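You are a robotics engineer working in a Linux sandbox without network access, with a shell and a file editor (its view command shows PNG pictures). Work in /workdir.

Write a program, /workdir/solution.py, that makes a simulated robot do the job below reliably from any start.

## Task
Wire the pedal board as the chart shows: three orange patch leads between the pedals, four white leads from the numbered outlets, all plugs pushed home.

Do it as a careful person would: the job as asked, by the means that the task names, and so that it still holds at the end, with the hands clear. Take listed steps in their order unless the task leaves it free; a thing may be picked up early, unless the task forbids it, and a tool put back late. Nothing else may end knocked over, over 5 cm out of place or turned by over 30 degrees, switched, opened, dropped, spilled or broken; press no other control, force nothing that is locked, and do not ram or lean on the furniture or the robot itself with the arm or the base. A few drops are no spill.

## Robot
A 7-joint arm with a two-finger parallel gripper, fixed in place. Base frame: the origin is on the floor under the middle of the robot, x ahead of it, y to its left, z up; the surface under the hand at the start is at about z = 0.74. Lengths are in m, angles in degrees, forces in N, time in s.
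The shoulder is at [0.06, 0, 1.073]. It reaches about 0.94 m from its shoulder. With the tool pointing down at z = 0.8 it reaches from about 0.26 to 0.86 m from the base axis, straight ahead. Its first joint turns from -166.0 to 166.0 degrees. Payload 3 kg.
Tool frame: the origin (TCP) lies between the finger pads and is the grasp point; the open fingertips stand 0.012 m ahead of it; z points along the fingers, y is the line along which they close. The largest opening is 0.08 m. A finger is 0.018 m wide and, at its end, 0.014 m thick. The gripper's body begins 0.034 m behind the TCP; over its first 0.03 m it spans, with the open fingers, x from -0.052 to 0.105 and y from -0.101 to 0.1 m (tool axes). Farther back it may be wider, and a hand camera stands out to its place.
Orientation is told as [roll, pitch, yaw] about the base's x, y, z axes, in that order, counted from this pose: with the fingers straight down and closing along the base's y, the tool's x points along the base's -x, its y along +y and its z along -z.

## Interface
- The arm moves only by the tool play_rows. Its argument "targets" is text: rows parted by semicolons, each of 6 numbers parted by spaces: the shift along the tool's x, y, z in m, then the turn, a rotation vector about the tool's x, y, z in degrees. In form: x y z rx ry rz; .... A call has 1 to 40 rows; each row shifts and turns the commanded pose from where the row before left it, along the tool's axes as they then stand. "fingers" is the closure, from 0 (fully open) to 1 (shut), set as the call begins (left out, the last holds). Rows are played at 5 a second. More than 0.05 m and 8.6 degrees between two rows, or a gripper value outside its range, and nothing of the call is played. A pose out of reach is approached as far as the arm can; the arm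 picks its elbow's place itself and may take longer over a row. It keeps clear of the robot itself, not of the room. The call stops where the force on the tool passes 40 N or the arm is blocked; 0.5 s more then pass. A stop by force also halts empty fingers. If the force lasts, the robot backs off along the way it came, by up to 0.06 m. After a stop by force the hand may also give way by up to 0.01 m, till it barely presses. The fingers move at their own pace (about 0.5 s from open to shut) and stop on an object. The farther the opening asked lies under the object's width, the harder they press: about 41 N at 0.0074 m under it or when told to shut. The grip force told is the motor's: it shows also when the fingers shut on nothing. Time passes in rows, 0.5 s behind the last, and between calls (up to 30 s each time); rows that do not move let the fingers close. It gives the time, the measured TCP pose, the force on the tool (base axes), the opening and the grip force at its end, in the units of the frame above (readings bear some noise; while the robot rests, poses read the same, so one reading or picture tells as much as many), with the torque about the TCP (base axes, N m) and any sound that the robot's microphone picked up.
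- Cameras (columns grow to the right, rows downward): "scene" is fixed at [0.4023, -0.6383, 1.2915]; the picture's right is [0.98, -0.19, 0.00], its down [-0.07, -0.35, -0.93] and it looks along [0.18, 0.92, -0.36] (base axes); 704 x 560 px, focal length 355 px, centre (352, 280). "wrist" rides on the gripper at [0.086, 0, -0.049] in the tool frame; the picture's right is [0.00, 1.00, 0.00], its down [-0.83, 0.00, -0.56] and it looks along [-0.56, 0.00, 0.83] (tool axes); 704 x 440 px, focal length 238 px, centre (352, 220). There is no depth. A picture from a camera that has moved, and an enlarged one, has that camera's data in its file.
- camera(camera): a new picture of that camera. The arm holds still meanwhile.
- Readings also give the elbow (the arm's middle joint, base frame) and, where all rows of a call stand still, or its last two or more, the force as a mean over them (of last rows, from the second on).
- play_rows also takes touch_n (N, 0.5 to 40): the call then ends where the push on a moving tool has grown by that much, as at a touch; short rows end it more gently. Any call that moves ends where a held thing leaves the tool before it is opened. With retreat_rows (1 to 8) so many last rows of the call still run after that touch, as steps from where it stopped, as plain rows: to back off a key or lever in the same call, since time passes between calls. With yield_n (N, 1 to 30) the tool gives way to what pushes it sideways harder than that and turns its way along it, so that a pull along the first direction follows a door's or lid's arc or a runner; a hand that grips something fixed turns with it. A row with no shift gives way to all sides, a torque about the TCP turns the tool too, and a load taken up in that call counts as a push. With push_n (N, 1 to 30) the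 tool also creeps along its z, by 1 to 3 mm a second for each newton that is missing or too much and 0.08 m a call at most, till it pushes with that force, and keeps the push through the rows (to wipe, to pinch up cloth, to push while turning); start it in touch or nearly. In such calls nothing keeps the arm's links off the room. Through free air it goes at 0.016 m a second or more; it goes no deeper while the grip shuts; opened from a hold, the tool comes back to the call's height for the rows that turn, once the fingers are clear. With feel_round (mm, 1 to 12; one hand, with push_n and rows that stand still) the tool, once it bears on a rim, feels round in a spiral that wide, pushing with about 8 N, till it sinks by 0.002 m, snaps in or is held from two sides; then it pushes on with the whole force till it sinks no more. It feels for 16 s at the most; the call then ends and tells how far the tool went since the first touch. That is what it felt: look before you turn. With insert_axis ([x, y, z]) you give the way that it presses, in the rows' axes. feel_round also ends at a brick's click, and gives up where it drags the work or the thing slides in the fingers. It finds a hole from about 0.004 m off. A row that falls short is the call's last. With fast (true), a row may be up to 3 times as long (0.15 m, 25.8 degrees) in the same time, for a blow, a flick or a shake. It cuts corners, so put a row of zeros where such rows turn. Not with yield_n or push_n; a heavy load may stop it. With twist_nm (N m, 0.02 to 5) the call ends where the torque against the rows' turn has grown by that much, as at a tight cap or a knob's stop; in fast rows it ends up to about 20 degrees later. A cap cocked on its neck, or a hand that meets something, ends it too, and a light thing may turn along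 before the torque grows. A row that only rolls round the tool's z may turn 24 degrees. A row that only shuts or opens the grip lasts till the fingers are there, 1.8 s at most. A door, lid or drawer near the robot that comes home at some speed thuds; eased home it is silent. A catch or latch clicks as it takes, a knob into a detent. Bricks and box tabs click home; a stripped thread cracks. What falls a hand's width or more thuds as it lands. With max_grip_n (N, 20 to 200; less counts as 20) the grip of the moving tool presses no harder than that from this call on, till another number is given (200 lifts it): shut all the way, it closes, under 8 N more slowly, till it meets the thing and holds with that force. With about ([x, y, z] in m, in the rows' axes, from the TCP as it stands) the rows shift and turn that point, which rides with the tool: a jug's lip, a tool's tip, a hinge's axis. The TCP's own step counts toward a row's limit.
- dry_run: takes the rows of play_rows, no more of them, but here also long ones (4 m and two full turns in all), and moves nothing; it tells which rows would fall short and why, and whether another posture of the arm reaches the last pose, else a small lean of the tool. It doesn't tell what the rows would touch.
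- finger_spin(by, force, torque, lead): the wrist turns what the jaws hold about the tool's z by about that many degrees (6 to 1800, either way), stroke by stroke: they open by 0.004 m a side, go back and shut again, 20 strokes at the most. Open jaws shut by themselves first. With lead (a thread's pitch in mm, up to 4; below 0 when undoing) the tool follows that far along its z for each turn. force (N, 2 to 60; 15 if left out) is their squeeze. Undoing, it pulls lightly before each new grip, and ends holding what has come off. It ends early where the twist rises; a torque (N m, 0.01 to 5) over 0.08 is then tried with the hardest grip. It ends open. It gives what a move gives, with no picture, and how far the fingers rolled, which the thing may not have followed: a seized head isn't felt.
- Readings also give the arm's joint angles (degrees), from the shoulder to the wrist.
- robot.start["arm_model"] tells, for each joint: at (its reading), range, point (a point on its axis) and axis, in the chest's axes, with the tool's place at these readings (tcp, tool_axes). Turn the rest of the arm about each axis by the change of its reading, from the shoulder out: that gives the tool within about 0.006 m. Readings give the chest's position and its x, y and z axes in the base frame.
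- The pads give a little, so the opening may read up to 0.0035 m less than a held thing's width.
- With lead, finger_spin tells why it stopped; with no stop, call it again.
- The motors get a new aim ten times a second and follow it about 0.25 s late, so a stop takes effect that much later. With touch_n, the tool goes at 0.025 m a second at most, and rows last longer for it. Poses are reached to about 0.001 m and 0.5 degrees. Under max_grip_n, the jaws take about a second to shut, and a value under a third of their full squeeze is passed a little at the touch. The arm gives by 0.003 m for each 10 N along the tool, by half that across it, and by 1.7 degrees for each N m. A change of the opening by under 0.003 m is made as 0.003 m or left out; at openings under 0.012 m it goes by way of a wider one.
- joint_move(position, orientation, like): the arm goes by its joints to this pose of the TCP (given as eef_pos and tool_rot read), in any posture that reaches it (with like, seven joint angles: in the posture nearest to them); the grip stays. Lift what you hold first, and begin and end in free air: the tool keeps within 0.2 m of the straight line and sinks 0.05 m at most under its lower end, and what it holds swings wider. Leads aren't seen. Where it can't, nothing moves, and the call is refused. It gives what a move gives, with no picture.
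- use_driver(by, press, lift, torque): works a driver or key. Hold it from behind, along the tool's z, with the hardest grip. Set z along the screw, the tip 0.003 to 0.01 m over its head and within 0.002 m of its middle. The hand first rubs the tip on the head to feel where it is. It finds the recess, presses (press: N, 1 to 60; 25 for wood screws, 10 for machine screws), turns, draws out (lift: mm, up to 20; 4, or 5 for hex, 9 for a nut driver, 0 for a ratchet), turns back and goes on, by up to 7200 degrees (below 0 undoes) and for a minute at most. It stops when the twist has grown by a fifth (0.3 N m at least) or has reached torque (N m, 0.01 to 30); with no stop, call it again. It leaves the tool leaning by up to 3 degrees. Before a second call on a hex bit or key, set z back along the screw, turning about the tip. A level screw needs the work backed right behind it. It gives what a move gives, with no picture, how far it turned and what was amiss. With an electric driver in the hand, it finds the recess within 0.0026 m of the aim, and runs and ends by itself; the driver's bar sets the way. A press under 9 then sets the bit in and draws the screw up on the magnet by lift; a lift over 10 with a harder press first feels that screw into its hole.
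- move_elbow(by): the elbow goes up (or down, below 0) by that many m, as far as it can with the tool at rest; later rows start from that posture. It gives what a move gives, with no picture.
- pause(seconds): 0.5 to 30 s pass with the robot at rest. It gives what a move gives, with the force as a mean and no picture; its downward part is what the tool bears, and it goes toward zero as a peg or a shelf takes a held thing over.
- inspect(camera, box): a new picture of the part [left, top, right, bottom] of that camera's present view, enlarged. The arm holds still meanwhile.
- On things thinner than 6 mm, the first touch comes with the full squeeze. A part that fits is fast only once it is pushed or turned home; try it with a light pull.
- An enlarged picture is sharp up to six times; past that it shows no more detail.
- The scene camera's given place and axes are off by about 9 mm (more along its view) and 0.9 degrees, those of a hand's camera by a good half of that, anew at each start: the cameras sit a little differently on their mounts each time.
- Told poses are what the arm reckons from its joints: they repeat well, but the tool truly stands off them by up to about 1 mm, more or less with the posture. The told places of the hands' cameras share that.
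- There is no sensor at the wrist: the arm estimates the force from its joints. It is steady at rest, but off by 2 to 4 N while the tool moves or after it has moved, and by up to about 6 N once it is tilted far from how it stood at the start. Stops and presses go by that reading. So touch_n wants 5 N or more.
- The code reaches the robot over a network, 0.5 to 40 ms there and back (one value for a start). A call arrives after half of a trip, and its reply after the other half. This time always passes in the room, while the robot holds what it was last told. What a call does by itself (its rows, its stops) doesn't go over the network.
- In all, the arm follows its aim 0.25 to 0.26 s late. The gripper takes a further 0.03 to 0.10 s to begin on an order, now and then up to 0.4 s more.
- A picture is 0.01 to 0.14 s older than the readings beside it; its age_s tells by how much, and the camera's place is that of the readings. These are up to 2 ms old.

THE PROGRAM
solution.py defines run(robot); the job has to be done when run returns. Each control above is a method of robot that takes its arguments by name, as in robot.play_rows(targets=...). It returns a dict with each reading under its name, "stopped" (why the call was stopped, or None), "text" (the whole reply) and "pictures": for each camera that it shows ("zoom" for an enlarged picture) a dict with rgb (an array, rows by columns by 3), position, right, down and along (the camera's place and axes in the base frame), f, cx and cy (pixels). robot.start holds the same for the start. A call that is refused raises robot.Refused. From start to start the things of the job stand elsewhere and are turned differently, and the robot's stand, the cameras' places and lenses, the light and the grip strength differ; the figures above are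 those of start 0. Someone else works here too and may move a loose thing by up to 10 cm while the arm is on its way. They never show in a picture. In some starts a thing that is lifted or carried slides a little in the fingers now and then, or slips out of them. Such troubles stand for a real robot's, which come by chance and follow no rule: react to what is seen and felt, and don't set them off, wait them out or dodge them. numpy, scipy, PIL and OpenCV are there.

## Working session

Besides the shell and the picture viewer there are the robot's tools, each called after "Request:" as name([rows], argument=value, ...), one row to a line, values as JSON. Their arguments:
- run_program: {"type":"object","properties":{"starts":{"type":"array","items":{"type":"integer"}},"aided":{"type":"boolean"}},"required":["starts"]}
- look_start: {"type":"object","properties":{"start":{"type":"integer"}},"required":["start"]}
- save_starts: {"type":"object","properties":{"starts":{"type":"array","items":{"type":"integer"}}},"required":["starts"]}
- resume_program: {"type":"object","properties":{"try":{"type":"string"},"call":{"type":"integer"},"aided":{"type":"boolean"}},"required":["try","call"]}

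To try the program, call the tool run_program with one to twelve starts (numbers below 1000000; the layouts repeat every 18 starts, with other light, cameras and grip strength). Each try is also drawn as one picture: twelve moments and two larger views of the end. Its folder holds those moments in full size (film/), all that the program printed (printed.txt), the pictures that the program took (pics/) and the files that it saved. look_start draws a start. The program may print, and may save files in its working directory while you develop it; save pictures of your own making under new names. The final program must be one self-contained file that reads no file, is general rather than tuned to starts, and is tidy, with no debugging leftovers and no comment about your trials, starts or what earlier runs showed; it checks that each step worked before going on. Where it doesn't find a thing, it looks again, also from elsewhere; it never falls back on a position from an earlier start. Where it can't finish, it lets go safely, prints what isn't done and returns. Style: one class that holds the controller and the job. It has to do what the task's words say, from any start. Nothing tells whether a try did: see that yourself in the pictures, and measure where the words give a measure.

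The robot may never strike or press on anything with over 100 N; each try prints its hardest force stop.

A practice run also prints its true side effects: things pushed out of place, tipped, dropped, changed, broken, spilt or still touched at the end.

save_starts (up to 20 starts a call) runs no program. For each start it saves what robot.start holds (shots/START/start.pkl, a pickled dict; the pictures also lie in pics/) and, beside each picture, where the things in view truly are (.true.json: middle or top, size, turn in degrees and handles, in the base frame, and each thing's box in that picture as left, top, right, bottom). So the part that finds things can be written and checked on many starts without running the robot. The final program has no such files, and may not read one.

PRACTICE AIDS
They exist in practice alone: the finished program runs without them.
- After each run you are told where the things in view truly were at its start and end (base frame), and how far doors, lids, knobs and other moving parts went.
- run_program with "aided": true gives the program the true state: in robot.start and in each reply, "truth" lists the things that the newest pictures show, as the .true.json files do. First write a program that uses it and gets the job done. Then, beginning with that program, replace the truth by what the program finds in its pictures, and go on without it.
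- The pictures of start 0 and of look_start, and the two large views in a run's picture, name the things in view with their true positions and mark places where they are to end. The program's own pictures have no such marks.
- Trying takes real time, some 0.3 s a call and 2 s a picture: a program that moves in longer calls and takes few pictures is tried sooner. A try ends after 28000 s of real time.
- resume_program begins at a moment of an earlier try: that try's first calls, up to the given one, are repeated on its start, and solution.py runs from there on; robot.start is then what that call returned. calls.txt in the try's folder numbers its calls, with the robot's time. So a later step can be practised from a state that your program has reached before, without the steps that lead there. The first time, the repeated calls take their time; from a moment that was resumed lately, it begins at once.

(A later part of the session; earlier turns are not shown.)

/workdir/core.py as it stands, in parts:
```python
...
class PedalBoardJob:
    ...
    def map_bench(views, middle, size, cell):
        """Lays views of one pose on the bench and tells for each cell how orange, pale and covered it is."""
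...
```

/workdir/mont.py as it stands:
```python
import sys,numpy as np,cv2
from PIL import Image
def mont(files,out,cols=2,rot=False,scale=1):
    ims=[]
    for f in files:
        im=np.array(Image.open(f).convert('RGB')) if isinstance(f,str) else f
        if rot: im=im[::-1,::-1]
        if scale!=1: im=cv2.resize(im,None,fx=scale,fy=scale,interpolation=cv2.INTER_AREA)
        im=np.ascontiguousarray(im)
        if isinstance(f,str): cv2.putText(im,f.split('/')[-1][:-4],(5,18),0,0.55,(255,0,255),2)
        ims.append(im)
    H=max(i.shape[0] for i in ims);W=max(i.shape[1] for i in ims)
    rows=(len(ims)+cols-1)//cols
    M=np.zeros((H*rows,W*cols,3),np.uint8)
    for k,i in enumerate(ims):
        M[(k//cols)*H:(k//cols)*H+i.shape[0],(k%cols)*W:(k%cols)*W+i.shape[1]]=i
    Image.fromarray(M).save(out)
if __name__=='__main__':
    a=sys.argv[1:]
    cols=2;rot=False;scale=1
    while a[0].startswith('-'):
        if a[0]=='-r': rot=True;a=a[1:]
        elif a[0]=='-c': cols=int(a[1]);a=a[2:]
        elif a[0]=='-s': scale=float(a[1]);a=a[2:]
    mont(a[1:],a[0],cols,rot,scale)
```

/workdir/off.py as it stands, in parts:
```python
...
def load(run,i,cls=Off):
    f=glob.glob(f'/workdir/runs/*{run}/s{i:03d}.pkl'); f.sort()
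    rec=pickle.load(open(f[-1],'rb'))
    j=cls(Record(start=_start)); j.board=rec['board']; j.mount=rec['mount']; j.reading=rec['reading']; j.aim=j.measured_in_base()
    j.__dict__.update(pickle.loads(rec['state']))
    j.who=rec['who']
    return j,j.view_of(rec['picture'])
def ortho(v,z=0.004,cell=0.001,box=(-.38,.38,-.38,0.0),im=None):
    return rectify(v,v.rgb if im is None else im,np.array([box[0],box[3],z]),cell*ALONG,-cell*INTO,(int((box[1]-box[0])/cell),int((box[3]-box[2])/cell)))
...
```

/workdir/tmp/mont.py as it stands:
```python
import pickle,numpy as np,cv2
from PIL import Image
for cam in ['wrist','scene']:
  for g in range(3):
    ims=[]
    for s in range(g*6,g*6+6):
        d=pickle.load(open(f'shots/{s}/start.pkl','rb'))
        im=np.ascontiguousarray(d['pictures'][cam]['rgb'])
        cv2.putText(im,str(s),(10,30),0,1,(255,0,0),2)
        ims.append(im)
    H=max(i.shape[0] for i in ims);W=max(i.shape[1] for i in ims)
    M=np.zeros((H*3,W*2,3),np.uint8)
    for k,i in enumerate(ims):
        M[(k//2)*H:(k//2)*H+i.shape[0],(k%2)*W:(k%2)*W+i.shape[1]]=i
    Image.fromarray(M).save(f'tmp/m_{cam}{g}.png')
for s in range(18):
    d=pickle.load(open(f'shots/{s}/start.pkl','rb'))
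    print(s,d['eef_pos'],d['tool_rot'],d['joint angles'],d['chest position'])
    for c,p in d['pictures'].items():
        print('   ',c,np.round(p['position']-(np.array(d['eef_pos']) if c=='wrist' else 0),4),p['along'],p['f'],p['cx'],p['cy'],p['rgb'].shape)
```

View /workdir/tmp/a.png

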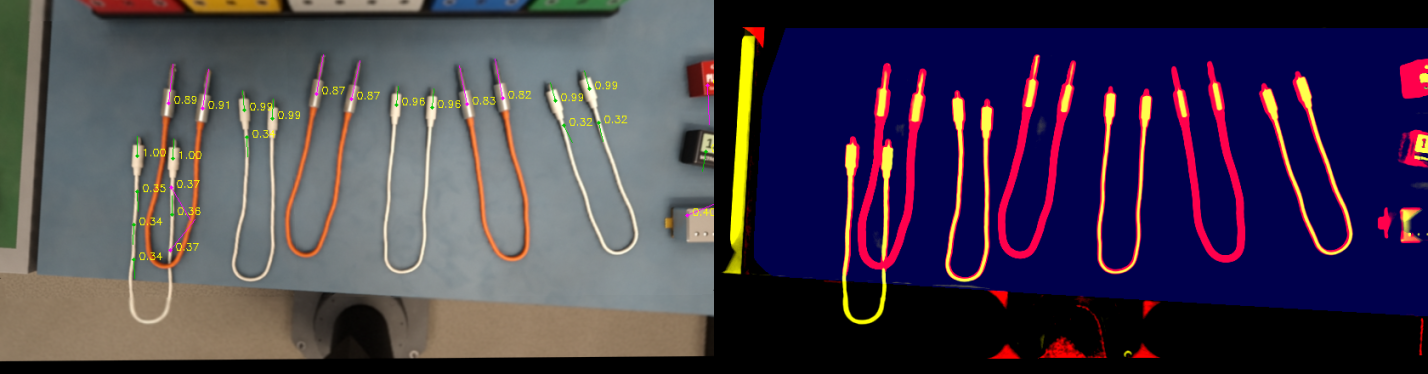

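Request:
run_program(starts=[8,26,14,32,10,6], aided=true)

```text
start 8: the program ran to its end; ended at 362 s after 322 calls; force stops 2, the hardest at 40 N; side effects: none; picture: runs/009_start8/film.png
truly, at the start (base frame, m): power lead middle [0.035, 0.504, 0.742]; power plug middle [0.089, 0.605, 0.745], turned 142.0 degrees; power plug middle [0.121, 0.579, 0.745], turned 142.0 degrees; patch lead middle [0.059, 0.462, 0.745]; patch plug middle [0.155, 0.538, 0.746], turned 121.0 degrees; patch plug middle [0.174, 0.505, 0.746], turned 119.0 degrees; power lead middle [0.237, 0.415, 0.742]; power plug middle [0.275, 0.522, 0.745], turned 150.0 degrees; power plug middle [0.311, 0.502, 0.745], turned 150.0 degrees; patch lead middle [0.203, 0.333, 0.744]; patch plug middle [0.288, 0.423, 0.746], turned 130.0 degrees; patch plug middle [0.312, 0.391, 0.746], turned 127.0 degrees; power lead middle [0.3, 0.345, 0.742]; power plug middle [0.385, 0.425, 0.745], turned 115.0 degrees; power plug middle [0.403, 0.387, 0.745], turned 115.0 degrees; patch lead middle [0.382, 0.228, 0.743]
truly, at the end (base frame, m): power lead middle [0.035, 0.504, 0.742]; power plug middle [0.089, 0.605, 0.745], turned 142.0 degrees; power plug middle [0.121, 0.579, 0.745], turned 142.0 degrees; patch lead middle [0.157, 0.569, 0.764]; patch plug middle [0.232, 0.664, 0.784], turned 132.0 degrees; patch plug middle [0.26, 0.632, 0.784], turned 133.0 degrees; power lead middle [0.209, 0.538, 0.766]; power plug middle [0.204, 0.683, 0.784], turned 133.0 degrees; power plug middle [0.354, 0.519, 0.784], turned 132.0 degrees; patch lead middle [0.292, 0.437, 0.765]; patch plug middle [0.304, 0.584, 0.784], turned 132.0 degrees; patch plug middle [0.438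, 0.438, 0.784], turned 132.0 degrees; power lead middle [0.356, 0.356, 0.763]; power plug middle [0.4, 0.468, 0.784], turned 132.0 degrees; power plug middle [0.455, 0.408, 0.784], turned 132.0 degrees; patch lead middle [0.408, 0.293, 0.765]

start 26: the program ran to its end; ended at 478 s after 366 calls; force stops 0; side effects: none; picture: runs/009_start26/film.png
truly, at the start (base frame, m): power lead middle [0.035, 0.504, 0.742]; power plug middle [0.089, 0.605, 0.745], turned 142.0 degrees; power plug middle [0.121, 0.579, 0.745], turned 142.0 degrees; patch lead middle [0.059, 0.462, 0.745]; patch plug middle [0.155, 0.538, 0.746], turned 121.0 degrees; patch plug middle [0.174, 0.505, 0.746], turned 119.0 degrees; power lead middle [0.237, 0.415, 0.742]; power plug middle [0.275, 0.522, 0.745], turned 150.0 degrees; power plug middle [0.311, 0.502, 0.745], turned 150.0 degrees; patch lead middle [0.203, 0.333, 0.744]; patch plug middle [0.288, 0.423, 0.746], turned 130.0 degrees; patch plug middle [0.312, 0.391, 0.746], turned 127.0 degrees; power lead middle [0.3, 0.345, 0.742]; power plug middle [0.385, 0.425, 0.745], turned 115.0 degrees; power plug middle [0.403, 0.387, 0.745], turned 115.0 degrees; patch lead middle [0.382, 0.228, 0.743]
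truly, at the end (base frame, m): power lead middle [0.264, 0.498, 0.765]; power plug middle [0.277, 0.604, 0.784], turned 133.0 degrees; power plug middle [0.332, 0.545, 0.784], turned 130.0 degrees; patch lead middle [0.159, 0.569, 0.764]; patch plug middle [0.232, 0.665, 0.784], turned 132.0 degrees; patch plug middle [0.261, 0.634, 0.784], turned 132.0 degrees; power lead middle [0.21, 0.538, 0.767]; power plug middle [0.205, 0.684, 0.784], turned 133.0 degrees; power plug middle [0.355, 0.52, 0.784], turned 132.0 degrees; patch lead middle [0.292, 0.438, 0.765]; patch plug middle [0.305, 0.585, 0.784], turned 133.0 degrees; patch plug middle [0.438, 0.438, 0.784], turned 132.0 degrees; power lead middle [0.356, 0.356, 0.763]; power plug middle [0.4, 0.468, 0.784], turned 132.0 degrees; power plug middle [0.455, 0.409, 0.784], turned 132.0 degrees; patch lead middle [0.409, 0.293, 0.765]

start 14: the program ran to its end; ended at 200 s after 162 calls; force stops 0; side effects: none; picture: runs/009_start14/film.png
truly, at the start (base frame, m): power lead middle [0.076, 0.646, 0.742]; power plug middle [0.128, 0.753, 0.745], turned 150.0 degrees; power plug middle [0.153, 0.722, 0.745], turned 145.0 degrees; patch lead middle [0.145, 0.618, 0.743]; patch plug middle [0.212, 0.72, 0.746], turned 139.0 degrees; patch plug middle [0.242, 0.695, 0.746], turned 137.0 degrees; power lead middle [0.222, 0.598, 0.742]; power plug middle [0.296, 0.685, 0.745], turned 129.0 degrees; power plug middle [0.322, 0.653, 0.745], turned 129.0 degrees; patch lead middle [0.264, 0.529, 0.743]; patch plug middle [0.349, 0.618, 0.746], turned 127.0 degrees; patch plug middle [0.375, 0.584, 0.746], turned 127.0 degrees; power lead middle [0.29, 0.45, 0.742]; power plug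 middle [0.372, 0.53, 0.745], turned 123.0 degrees; power plug middle [0.395, 0.495, 0.745], turned 123.0 degrees; patch lead middle [0.361, 0.38, 0.743]
truly, at the end (base frame, m): power lead middle [0.076, 0.646, 0.742]; power plug middle [0.128, 0.753, 0.745], turned 150.0 degrees; power plug middle [0.153, 0.722, 0.745], turned 145.0 degrees; patch lead middle [0.145, 0.618, 0.743]; patch plug middle [0.212, 0.72, 0.746], turned 139.0 degrees; patch plug middle [0.242, 0.695, 0.746], turned 137.0 degrees; power lead middle [0.222, 0.598, 0.742]; power plug middle [0.296, 0.685, 0.745], turned 129.0 degrees; power plug middle [0.322, 0.653, 0.745], turned 129.0 degrees; patch lead middle [0.264, 0.529, 0.743]; patch plug middle [0.349, 0.618, 0.746], turned 127.0 degrees; patch plug middle [0.375, 0.584, 0.746], turned 127.0 degrees; power lead middle [0.29, 0.45, 0.742]; power plug middle [0.372, 0.53, 0.745], turned 123.0 degrees; power plug middle [0.396, 0.491, 0.745], turned 120.0 degrees; patch lead middle [0.447, 0.441, 0.765]

start 32: the program ran to its end; ended at 210 s after 165 calls; force stops 0; side effects: none; picture: runs/009_start32/film.png
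truly, at the start (base frame, m): power lead middle [0.076, 0.646, 0.742]; power plug middle [0.128, 0.753, 0.745], turned 150.0 degrees; power plug middle [0.153, 0.722, 0.745], turned 145.0 degrees; patch lead middle [0.145, 0.618, 0.743]; patch plug middle [0.212, 0.72, 0.746], turned 139.0 degrees; patch plug middle [0.242, 0.695, 0.746], turned 137.0 degrees; power lead middle [0.222, 0.598, 0.742]; power plug middle [0.296, 0.685, 0.745], turned 129.0 degrees; power plug middle [0.322, 0.653, 0.745], turned 129.0 degrees; patch lead middle [0.264, 0.529, 0.743]; patch plug middle [0.349, 0.618, 0.746], turned 127.0 degrees; patch plug middle [0.375, 0.584, 0.746], turned 127.0 degrees; power lead middle [0.29, 0.45, 0.742]; power plug middle [0.372, 0.53, 0.745], turned 123.0 degrees; power plug middle [0.395, 0.495, 0.745], turned 123.0 degrees; patch lead middle [0.361, 0.38, 0.743]
truly, at the end (base frame, m): power lead middle [0.076, 0.646, 0.742]; power plug middle [0.128, 0.753, 0.745], turned 150.0 degrees; power plug middle [0.153, 0.722, 0.745], turned 145.0 degrees; patch lead middle [0.145, 0.618, 0.743]; patch plug middle [0.212, 0.72, 0.746], turned 139.0 degrees; patch plug middle [0.242, 0.695, 0.746], turned 137.0 degrees; power lead middle [0.222, 0.598, 0.742]; power plug middle [0.296, 0.685, 0.745], turned 129.0 degrees; power plug middle [0.322, 0.653, 0.745], turned 129.0 degrees; patch lead middle [0.264, 0.529, 0.743]; patch plug middle [0.349, 0.618, 0.746], turned 127.0 degrees; patch plug middle [0.375, 0.584, 0.746], turned 127.0 degrees; power lead middle [0.29, 0.45, 0.742]; power plug middle [0.372, 0.53, 0.745], turned 123.0 degrees; power plug middle [0.397, 0.491, 0.745], turned 120.0 degrees; patch lead middle [0.446, 0.442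, 0.765]

start 10: the program ran to its end; ended at 149 s after 101 calls; force stops 0; side effects: none; picture: runs/009_start10/film.png
truly, at the start (base frame, m): power lead middle [0.26, 0.603, 0.742]; power plug middle [0.333, 0.691, 0.745], turned 129.0 degrees; power plug middle [0.36, 0.659, 0.745], turned 129.0 degrees; patch lead middle [0.271, 0.48, 0.743]; patch plug middle [0.338, 0.584, 0.746], turned 138.0 degrees; patch plug middle [0.369, 0.556, 0.746], turned 138.0 degrees; power lead middle [0.39, 0.425, 0.742]; power plug middle [0.434, 0.53, 0.745], turned 146.0 degrees; power plug middle [0.469, 0.507, 0.745], turned 146.0 degrees; patch lead middle [0.404, 0.342, 0.744]; patch plug middle [0.464, 0.449, 0.746], turned 141.0 degrees; patch plug middle [0.497, 0.424, 0.746], turned 139.0 degrees; power lead middle [0.469, 0.397, 0.742]; power plug middle [0.517, 0.501, 0.745], turned 144.0 degrees; power plug middle [0.551, 0.476, 0.745], turned 144.0 degrees; patch lead middle [0.553, 0.278, 0.743]
truly, at the end (base frame, m): power lead middle [0.26, 0.603, 0.742]; power plug middle [0.333, 0.691, 0.745], turned 129.0 degrees; power plug middle [0.36, 0.659, 0.745], turned 129.0 degrees; patch lead middle [0.313, 0.571, 0.756]; patch plug middle [0.41, 0.666, 0.784], turned 136.0 degrees; patch plug middle [0.434, 0.55, 0.746], turned 100.0 degrees; power lead middle [0.39, 0.425, 0.742]; power plug middle [0.434, 0.53, 0.745], turned 146.0 degrees; power plug middle [0.469, 0.507, 0.745], turned 146.0 degrees; patch lead middle [0.404, 0.342, 0.744]; patch plug middle [0.464, 0.449, 0.746], turned 141.0 degrees; patch plug middle [0.497, 0.424, 0.746], turned 139.0 degrees; power lead middle [0.469, 0.397, 0.742]; power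 plug middle [0.517, 0.501, 0.745], turned 144.0 degrees; power plug middle [0.551, 0.476, 0.745], turned 144.0 degrees; patch lead middle [0.553, 0.278, 0.743]

start 6: the program ran to its end; ended at 399 s after 323 calls; force stops 1, the hardest at 40 N; side effects: none; picture: runs/009_start6/film.png
truly, at the start (base frame, m): power lead middle [0.087, 0.583, 0.742]; power plug middle [0.106, 0.695, 0.745], turned 157.0 degrees; power plug middle [0.145, 0.68, 0.745], turned 156.0 degrees; patch lead middle [0.123, 0.578, 0.746]; patch plug middle [0.204, 0.672, 0.746], turned 131.0 degrees; patch plug middle [0.229, 0.64, 0.746], turned 129.0 degrees; power lead middle [0.242, 0.526, 0.742]; power plug middle [0.277, 0.635, 0.745], turned 151.0 degrees; power plug middle [0.314, 0.615, 0.745], turned 151.0 degrees; patch lead middle [0.238, 0.454, 0.745]; patch plug middle [0.322, 0.544, 0.747], turned 131.0 degrees; patch plug middle [0.345, 0.513, 0.746], turned 127.0 degrees; power lead middle [0.302, 0.384, 0.742]; power plug middle [0.368, 0.476, 0.745], turned 134.0 degrees; power plug middle [0.397, 0.446, 0.745], turned 134.0 degrees; patch lead middle [0.396, 0.265, 0.743]
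truly, at the end (base frame, m): power lead middle [0.087, 0.583, 0.742]; power plug middle [0.106, 0.695, 0.745], turned 157.0 degrees; power plug middle [0.145, 0.68, 0.745], turned 157.0 degrees; patch lead middle [0.213, 0.622, 0.766]; patch plug middle [0.285, 0.72, 0.784], turned 136.0 degrees; patch plug middle [0.314, 0.69, 0.784], turned 136.0 degrees; power lead middle [0.311, 0.579, 0.779]; power plug middle [0.333, 0.662, 0.784], turned 135.0 degrees; power plug middle [0.391, 0.606, 0.784], turned 136.0 degrees; patch lead middle [0.355, 0.498, 0.767]; patch plug middle [0.362, 0.644, 0.784], turned 136.0 degrees; patch plug middle [0.502, 0.505, 0.784], turned 135.0 degrees; power lead middle [0.432, 0.417, 0.764]; power plug middle [0.465, 0.535, 0.784], turned 136.0 degrees; power plug middle [0.522, 0.478, 0.784], turned 136.0 degrees; patch lead middle [0.473, 0.361, 0.766]
```

```bash
cd /workdir; for s in 8 26 14 32 10 6; do echo "== $s: $(grep RESULT runs/009_start$s/log.txt | awk '{printf "%s%s ",$2,($3=="True"?"":"x")}') $(grep RESULT runs/009_start$s/log.txt | tail -1)"; done; grep -v '^    ' runs/009_start26/log.txt | grep -v '^OVER' | cut -c1-150 | head -70
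```

```text
== 8: 13 12 3 2x 2 11 9 7 1 10 5 14  RESULT 14 True t 343 real 1652
== 26: 13 12 3 2 11 9 14 7 1 10 5 6x 6x 6x 4 6  RESULT 6 True t 461 real 2385
== 14: 13 12 3x 2x 6x 11x 9x 4x 3x 2x  RESULT 2 False t 198 real 609
== 32: 13 12 3x 6x 11x 9x 2x 4x 3x 6x  RESULT 6 False t 209 real 699
== 10: 2 3x 3x 3x 3x 3x 3x 13x 12x  RESULT 12 False t 147 real 485
== 6: 2 3x 3x 3 9 11 4 6 13x 5 10 12 13x 13x 13x 13x 13x  RESULT 13 False t 396 real 2213
SURVEY True [374.78 514.55 740.62 312.72] [-5.32  3.23 14.43] [-0.1  -0.1  -0.19]
STEP pa(224,-74,6.5|6 m0.81) -> 13 ECHO IN s8
  close pa(224,-77,6.5|8 m0.83)
  plan cost 0.0 lean 0 slide 0 open 21
  lying pa(223,-76,5.8|8,1 m0.51)
  plan cost 0.0 lean 0 slide 0 open 21
  take held(-2.2,-0.0,6.8 lean -0.8 m0.00) gap 11.8
  lined ('held(-2.4,-1.3,7.3 lean 0.1 m0.64)', [0.0, 0.0, 0.0])
  push home tip [ 0.5 28.9 -0.3]
RESULT 13 True t 41 real 193
STEP pa(156,-46,6.5|8 m0.68) -> 12 CHORUS OUT s16
  close pa(156,-49,6.5|10 m0.73)
  plan cost 0.6 lean 12 slide 0 open 21
  lying pa(155,-48,5.1|10,0 m0.55)
  plan cost 0.6 lean 12 slide 0 open 21
  take held(-1.8,0.0,9.2 lean 11.6 m0.00) gap 11.2
  lined ('held(-2.3,-1.3,9.4 lean 11.4 m0.63)', [-0.1, 0.0, 0.4])
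  push home tip [ 0.4 29.8 -1.1]
RESULT 12 True t 70 real 328
STEP pa(-130,-166,6.5|-13 m0.88) -> 3 DRIVE IN s24
  close pa(-131,-165,6.5|-13 m0.88)
  plan cost 0.0 lean 0 slide 0 open 21
  lying pa(-130,-164,4.7|-13,2 m0.52)
  plan cost 0.0 lean 0 slide 0 open 21
  take held(-1.4,0.0,7.3 lean -1.5 m0.00) gap 11.3
  lined ('held(-0.3,-1.4,6.4 lean -0.5 m0.71)', [0.0, 0.0, 0.0])
  push home tip [ 0.9 33.2 -0.7]
RESULT 3 True t 102 real 419
STEP pa(-202,-45,6.5|-0 m0.80) -> 2 FUZZ OUT s32
  close pa(-201,-46,6.5|-1 m0.78)
  plan cost 0.4 lean 9 slide 0 open 21
  lying pa(-202,-45,4.8|-1,1 m0.52)
  plan cost 0.6 lean 12 slide 0 open 21
  take held(-2.0,-0.0,10.0 lean 10.7 m0.00) gap 11.3
  lined ('held(-1.8,-1.5,9.0 lean 11.6 m0.64)', [0.2, 0.0, 0.6])
  push home tip [ 0.6 32.1 -0.6]
RESULT 2 True t 131 real 567
STEP po(115,-65,5.5|-18 m0.93) -> 11 CHORUS 9V s40
  close po(115,-67,5.5|-18 m0.96)
  plan cost 0.0 lean 0 slide 0 open 19
  lying po(114,-66,3.9|-17,1 m0.55)
  plan cost 0.0 lean 0 slide 0 open 19
  take held(-2.4,0.0,7.9 lean -1.2 m0.00) gap 9.7
  lined ('held(-2.3,-1.4,8.0 lean -0.5 m0.58)', [0.0, 0.0, -0.6])
  push home tip [ 0.6  9.7 -0.3]
RESULT 11 True t 158 real 698
STEP po(73,-52,5.5|-14 m0.95) -> 9 outlet 4 s48
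  close po(74,-53,5.5|-13 m0.96)
  plan cost 0.4 lean 9 slide 0 open 19
  lying po(72,-53,3.7|-14,1 m0.49)
  plan cost 0.4 lean 9 slide 0 open 19
  take held(-1.8,0.0,10.5 lean 8.1 m0.00) gap 9.2
  lined ('held(-2.8,-1.4,10.6 lean 8.3 m0.50)', [-0.0, 0.0, -0.1])
  push home tip [ 0.8 10.1 -0. ]
RESULT 9 True t 185 real 837
STEP po(303,-81,5.5|-3 m0.85) -> 14 ECHO 9V s56
  close po(302,-84,5.5|0 m0.95)
  plan cost 0.0 lean 0 slide 0 open 19
  lying po(302,-84,4.6|-0,-0 m0.50)
  plan cost 0.0 lean 0 slide 0 open 19
  take held(-2.8,0.0,8.6 lean 0.0 m0.00) gap 9.7
  lined ('held(-3.1,-1.3,8.3 lean -0.0 m0.53)', [-0.3, 0.0, -0.8])
  push home tip [0.9 8.5 0.4]
RESULT 14 True t 214 real 969
STEP po(-33,-55,5.5|18 m0.99) -> 7 outlet 2 s64
  close po(-32,-56,5.5|18 m0.99)
  plan cost 0.2 lean 6 slide 0 open 19
  lying po(-33,-56,4.7|17,0 m0.52)
  plan cost 0.2 lean 6 slide 0 open 19
  take held(-3.3,0.0,8.4 lean 5.5 m0.00) gap 9.7
```

```bash
cd /workdir && grep -v '^    ' runs/009_start14/log.txt | grep -v '^OVER' | cut -c1-150 | tail -n +2| head -42; grep -v '^    ' runs/009_start10/log.txt | grep -v '^OVER' | cut -c1-150 | tail -12
```

```text
STEP pa(189,-118,6.5|2 m0.82) -> 13 ECHO IN s8
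  close pa(188,-119,6.5|3 m0.85)
  plan cost 0.0 lean 0 slide 0 open 21
  lying pa(188,-118,5.5|3,1 m0.50)
  plan cost 0.0 lean 0 slide 0 open 21
  take held(-1.5,0.0,6.7 lean -1.0 m0.00) gap 11.5
  lined ('held(-1.7,0.8,6.3 lean -0.5 m0.62)', [0.0, 0.0, 0.0])
  push home tip [ 0.  29.6  0.1]
RESULT 13 True t 37 real 162
STEP pa(111,-89,6.5|44 m0.84) -> 12 CHORUS OUT s16
  close pa(111,-89,6.5|45 m0.85)
  plan cost 0.0 lean 0 slide 0 open 21
  lying pa(112,-89,6.2|45,0 m0.46)
  plan cost 0.0 lean 0 slide 0 open 21
  take held(-1.9,0.0,6.1 lean -0.5 m0.00) gap 11.1
  lined ('held(-1.9,0.5,6.6 lean -0.4 m0.72)', [0.0, 0.0, 0.0])
  push home tip [ 0.8 29.7 -0. ]
RESULT 12 True t 62 real 283
STEP pa(-137,-107,6.5|3 m0.88) -> 3 DRIVE IN s24
  close pa(-137,-107,6.5|3 m0.85)
  plan cost 0.2 lean 6 slide 0 open 21
  lying pa(-137,-106,5.6|3,1 m0.51)
  plan cost 0.2 lean 6 slide 0 open 21
  take None gap 19.9
RESULT 3 False t 79 real 318
STEP pa(-176,-111,6.5|5 m0.86) -> 2 FUZZ OUT s29
  close pa(-176,-110,6.5|5 m0.85)
  plan cost 0.6 lean 12 slide 0 open 21
  lying pa(-176,-110,5.8|5,1 m0.48)
  plan cost 0.6 lean 12 slide 0 open 21
  take None gap 19.9
RESULT 2 False t 96 real 351
STEP po(-52,-69,5.5|-4 m1.00) -> 6 outlet 1 s34
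  close po(-51,-68,5.5|-4 m0.97)
  plan cost 0.0 lean 0 slide 0 open 19
  lying po(-51,-68,5.1|-4,-1 m0.46)
  plan cost 0.0 lean 0 slide 0 open 19
  take None gap 19.9
RESULT 6 False t 114 real 386
STEP po(117,-127,5.5|-14 m0.87) -> 11 CHORUS 9V s39
  close po(115,-127,5.5|-13 m0.95)
  plan cost 0.0 lean 0 slide 0 open 19
  plan cost 0.0 lean 0 slide 0 open 21
  lying pa(181,-77,5.6|3,1 m0.53)
  plan cost 0.0 lean 0 slide 0 open 21
  take None gap 19.9
RESULT 13 False t 129 real 432
STEP pa(139,-79,6.5|2 m0.81) -> 12 CHORUS OUT s45
  close pa(139,-80,6.5|3 m0.81)
  plan cost 0.0 lean 0 slide 0 open 21
  lying pa(139,-79,6.1|3,1 m0.54)
  plan cost 0.0 lean 0 slide 0 open 21
  take None gap 19.9
RESULT 12 False t 147 real 485
```

```bash
cd /workdir && grep -A16 'STEP.*s24' runs/009_start14/log.txt | grep '\[' | cut -c1-250; echo; grep -A16 'STEP.*s8$' runs/009_start14/log.txt | grep '\[' | cut -c1-250; grep SURVEY runs/009_start*/log.txt; for s in 8 26 14 32 10 6; do grep -B2 'take None' runs/009_start$s/log.txt | grep -c . ; grep '\[take\]' runs/009_start$s/log.txt | grep -o 'F.*gap [0-9.]*' | awk '{print $NF}' | tr '\n' ' ' | cut -c1-330; echo; done
```

```text
    [look_close] t71 n7 at [-118.8  -46.6  153.9] err [ 18.4 -10.5  23.5] 0.9 F [ 1.  1. -0.] gap 19.1 q4 21 out of reach, approached as far as the arm can: row 6 (row 6 r7
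    [take] t73 n4 at [-118.2 -120.4  103.3] err [ 18.6 -11.2  25.1] 0.8 F [-0.  1.  0.] gap 22.1 q4 98 r3
    [take] t75 n3 at [-119.  -121.    50.1] err [ 18.  -11.9  24.9] 0.9 F [-0. -0.  2.] gap 22.1 q4 97 r2
    [take] t76 n1 at [-118.6 -121.    38.2] err [ 18.4 -11.9  25. ] 0.9 F [-0.  1. -1.] gap 22.1 q4 96 {'touch_n': 10} r1
    [take] t77 n1 at [-118.6 -121.    38.2] err [ 18.4 -11.9  25. ] 0.9 F [-0.  1. -1.] gap 0.0 q4 96 r2
    [let_go] t78 n1 at [-118.6 -121.    38.2] err [ 18.4 -11.9  25. ] 0.9 F [-0.  1. -1.] gap 19.9 q4 96 r1
    [let_go] t79 n3 at [-118.6 -119.5  125. ] err [ 18.4 -10.5  25. ] 0.9 F [-2. -1.  1.] gap 19.9 q4 98 r2
    [look_over] t81 n7 at [  18.6 -116.1  347.3] err [18.6 -7.4 25. ] 0.7 F [ 0.  0. -0.] gap 19.9 q4 70 r2

    [look_close] t22 n7 at [189.4 -47.9 129.6] err [ 0.6 -0.2 -0.8] 0.1 F [ 1. -1.  1.] gap 80.0 q4 84 r12
    [take] t23 n3 at [ 188.6 -120.8   76.7] err [ 0.2  0.4 -0.6] 0.2 F [-2.  2.  1.] gap 21.1 q4 118 r4
    [take] t25 n3 at [ 188.2 -119.3   23.7] err [ 0.2  1.1 -0.6] 0.2 F [ 0.  0. -0.] gap 21.1 q4 116 r4
    [take] t26 n1 at [ 188.1 -119.9   12.2] err [ 0.1  0.5 -0.1] 0.2 F [ 1. -0.  1.] gap 21.1 q4 115 {'touch_n': 10} r2
    [take] t27 n1 at [ 188.3 -119.8   12.1] err [ 0.4  0.6 -0.2] 0.2 F [ 1. -1.  5.] gap 11.5 q4 115 r4
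    [line_up] t28 n5 at [ 207.5 -107.8   74.3] err [ 0.5  0.2 -0.7] 0.1 F [1. 2. 0.] gap 11.5 q4 114 r10
    [line_up] t30 n3 at [207.1 -69.4  49.4] err [ 0.1 -0.  -0.5] 0.1 F [-3.  1. -0.] gap 11.5 q4 104 r8
runs/009_start10/log.txt:SURVEY True [564.55 527.27 740.93 316.29] [-0.42  5.3   6.01] [ 0.65  0.45 -0.03]
runs/009_start14/log.txt:SURVEY True [406.25 663.45 739.88 314.17] [-3.37  1.   -0.11] [ 0.23 -0.04 -0.22]
runs/009_start26/log.txt:SURVEY True [374.78 514.55 740.62 312.72] [-5.32  3.23 14.43] [-0.1  -0.1  -0.19]
runs/009_start32/log.txt:SURVEY True [407.09 664.   740.11 314.09] [ 1.66 -1.71  9.04] [ 0.11 -0.56 -0.59]
runs/009_start6/log.txt:SURVEY True [433.57 578.12 740.52 314.76] [0.81 2.79 1.47] [-0.16 -0.25 -0.13]
runs/009_start8/log.txt:SURVEY True [376.06 514.61 739.81 312.31] [ 1.45  2.34 -4.71] [ 0.19 -0.07 -0.08]
3
20.6 20.6 20.6 11.5 21.7 21.7 21.7 11.2 22.0 22.0 22.0 11.5 22.0 21.7 21.7 0.0 19.9 19.9 19.9 11.2 19.2 19.2 19.2 9.5 19.6 19.6 19.6 9.5 17.1 17.1 17.1 9.5 17.1 17.1 17.1 9.5 20.6 20.6 20.6 11.5 21.7 21.7 21.7 11.2 19.2 19.2 19.2 9.5 

11
20.9 20.9 20.9 11.8 21.7 21.7 21.7 11.2 19.2 19.2 19.2 11.3 19.2 19.2 21.6 11.3 19.2 19.2 19.2 9.7 19.7 19.7 19.7 9.2 20.2 20.2 20.2 9.7 19.6 19.6 19.6 9.7 19.7 19.7 19.7 9.7 20.7 20.7 20.7 11.8 22.1 22.1 22.1 11.2 19.3 19.3 19.3 19.3 19.3 9.7 19.7 19.7 19.7 9.4 

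31
21.1 21.1 21.1 11.5 19.5 19.5 19.6 11.1 22.1 22.1 22.1 0.0 19.9 19.9 19.9 0.0 19.9 19.9 19.9 0.0 19.9 19.9 19.9 0.0 19.9 19.9 19.9 0.0 19.9 19.9 19.9 0.0 19.9 19.9 19.9 0.0 19.9 19.9 19.9 0.0 

31
20.9 20.9 20.9 11.8 19.4 19.4 19.4 11.0 22.1 22.1 22.1 0.0 20.0 20.0 20.0 0.0 20.0 20.0 20.0 0.0 20.0 20.0 20.0 0.0 20.0 20.0 20.0 0.0 20.0 20.0 20.0 0.0 20.0 20.0 20.0 0.0 20.0 20.0 20.0 0.0 

31
21.1 21.1 21.1 11.7 21.5 21.5 21.8 0.0 19.9 19.9 19.9 0.0 

27
20.9 20.9 20.9 11.8 19.2 19.2 19.2 19.2 19.2 0.0 20.0 20.0 20.0 20.0 20.0 0.0 20.0 20.0 20.0 11.2 19.2 19.2 19.3 9.7 19.7 19.7 19.7 9.2 20.2 20.2 20.0 9.7 19.7 19.7 19.5 9.2 21.0 21.0 21.1 11.6 22.1 22.1 22.3 11.8 22.0 22.0 22.3 11.2 19.2 19.2 19.3 19.2 19.2 11.2 19.2 19.2 
```

```bash
cd /workdir && grep -h -i 'out of reach' runs/009_start*/calls.txt runs/009_start*/printed.txt | head -3 | cut -c1-700; grep -c 'out of reach' runs/009_start*/log.txt; grep 'out of reach' runs/009_start*/log.txt | cut -c1-170 | head -12; python3 - <<'E'
import pickle
r=pickle.load(open('/workdir/runs/009_start14/s024.pkl','rb'))['reading']; print(r['text']); print({k:v for k,v in r.items() if k!='text'})
E
```

```text
runs/009_start10/log.txt:1
runs/009_start14/log.txt:3
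runs/009_start26/log.txt:0
runs/009_start32/log.txt:3
runs/009_start6/log.txt:3
runs/009_start8/log.txt:0
runs/009_start10/log.txt:    [look_close] t52 n8 at [-229.5  -13.4  136.8] err [ 9.2 -5.2  6.4] 0.2 F [ 2. -1.  1.] gap 18.7 q4 25 out of reach, approached as far as the 
runs/009_start14/log.txt:    [look_close] t71 n7 at [-118.8  -46.6  153.9] err [ 18.4 -10.5  23.5] 0.9 F [ 1.  1. -0.] gap 19.1 q4 21 out of reach, approached as far as t
runs/009_start14/log.txt:    [look_close] t87 n7 at [-137.5  -59.6  175.9] err [ 38.9 -18.7  45.5] 1.6 F [-1.  1. -1.] gap 19.9 q4 25 out of reach, approached as far as t
runs/009_start14/log.txt:    [look_close] t155 n7 at [-47.8 -23.1 190.2] err [ 46.5 -28.4  59.8] 2.1 F [-1. -0.  0.] gap 19.9 q4 28 out of reach, approached as far as the
runs/009_start32/log.txt:    [look_close] t80 n7 at [-118.4  -47.2  153.9] err [ 18.9 -11.3  23.5] 0.9 F [ 1.  1. -1.] gap 19.1 q4 26 out of reach, approached as far as t
runs/009_start32/log.txt:    [look_close] t148 n7 at [-136.3  -60.6  177.4] err [ 39.7 -19.7  47. ] 1.7 F [2. 1. 1.] gap 20.0 q4 28 out of reach, approached as far as the
runs/009_start32/log.txt:    [look_close] t166 n7 at [-45.6 -25.5 192.5] err [ 48.4 -31.1  62.1] 2.1 F [2. 1. 2.] gap 20.0 q4 34 out of reach, approached as far as the ar
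runs/009_start6/log.txt:    [look_close] t52 n7 at [-159.4   16.9  136.3] err [ 5.2 -5.   5.9] 0.2 F [-1.  1.  3.] gap 19.2 q4 23 out of reach, approached as far as the a
runs/009_start6/log.txt:    [take] t379 n20 at [-86.6 -75.5  81.3] err [-2.1  6.2  3.1] 12.1 F [-1. -2.  2.] gap 19.2 q4 105 out of reach, approached as far as the arm ca
runs/009_start6/log.txt:    [look_close] t393 n9 at [150.1  70.  173.9] err [-78.3  23.   43.5] 12.5 F [-0.  1.  1.] gap 19.2 q4 23 out of reach, approached as far as the
time: 70.6
eef_pos: [0.29, 0.7162, 0.8938]
tool_rot: [0.0, 15.9, 44.0]
contact_force: [1.5, -0.1, -0.2]
moment: [-0.05, 0.22, 0.02]
finger_gap: 0.0191
grip_force: 0.0
joint angles: [68.5, 75.1, 7.6, 21.3, 0.0, 97.9, 27.4]
elbow: [0.169, 0.3081, 1.0749]
out of reach, approached as far as the arm can: row 6 (row 6: the arm is stretched; short by 0.032 m and 1.0 degrees)
joints allow a turn about the tool's z of: [90.0, -240.0]
chest position: [0.0002, -0.0001, 1.073]
chest axes: [[1.0, 0.0, 0.0], [0.0, 1.0, 0.0], [0.0, 0.0, 1.0]]
{'stopped': None, 'time': 70.6, 'eef_pos': [0.29, 0.7162, 0.8938], 'tool_rot': [0.0, 15.9, 44.0], 'contact_force': [1.5, -0.1, -0.2], 'moment': [-0.05, 0.22, 0.02], 'finger_gap': 0.0191, 'grip_force': 0.0, 'joint angles': [68.5, 75.1, 7.6, 21.3, 0.0, 97.9, 27.4], 'elbow': [0.169, 0.3081, 1.0749], 'out of reach, approached as far as the arm can': 'row 6 (row 6: the arm is stretched; short by 0.032 m and 1.0 degrees)', "joints allow a turn about the tool's z of": [90.0, -240.0], 'chest position': [0.0002, -0.0001, 1.073], 'chest axes': [[1.0, 0.0, 0.0], [0.0, 1.0, 0.0], [0.0, 0.0, 1.0]]}
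```

```bash
cd /workdir && cat > overs.py <<'E'
import sys,re; sys.path.insert(0,'/workdir')
from off import *
def overs(run):
    d=sorted(glob.glob(f'/workdir/runs/*{run}'))[-1]; L=open(d+'/log.txt').read()
    return [int(x) for x in re.findall(r'OVER s(\d+)',L)]
def bench_of(run,n):
    V=[load(run,i)[1] for i in (n,n+1,n+2)]; j=load(run,n)[0]
    return j,j.map_bench(V,(0,-0.2),(0.84,0.44),0.001)
if __name__=='__main__':
    ims=[]; sc=float(sys.argv[1]); cols=int(sys.argv[2])
    for a in sys.argv[3:]:
        run,ks=a.split(':'); O=overs(run)
        for k in (range(len(O)) if ks=='all' else eval('['+ks+']')):
            j,v=load(run,O[k]); im=ortho(v,z=0.005,box=(-.38,.38,-.35,0.04))
            im=np.clip(im*(125/np.median(im[60:300,100:660])),0,255).astype(np.uint8)
            im=cv2.resize(im,None,fx=sc,fy=sc,interpolation=cv2.INTER_AREA); cv2.putText(im,'%s #%d s%d'%(run[9:],k,O[k]),(4,im.shape[0]-6),0,0.45,(255,255,0),1); ims.append(im)
    mont(ims,'/workdir/tmp/a.png',cols)
E
python3 overs.py 0.6 4 009_start26:1,2,3,4,5,7,8,9,10,11,13,-1 009_start6:1,4,5,7,9,11,13,-1
```

```text
(no output)
```

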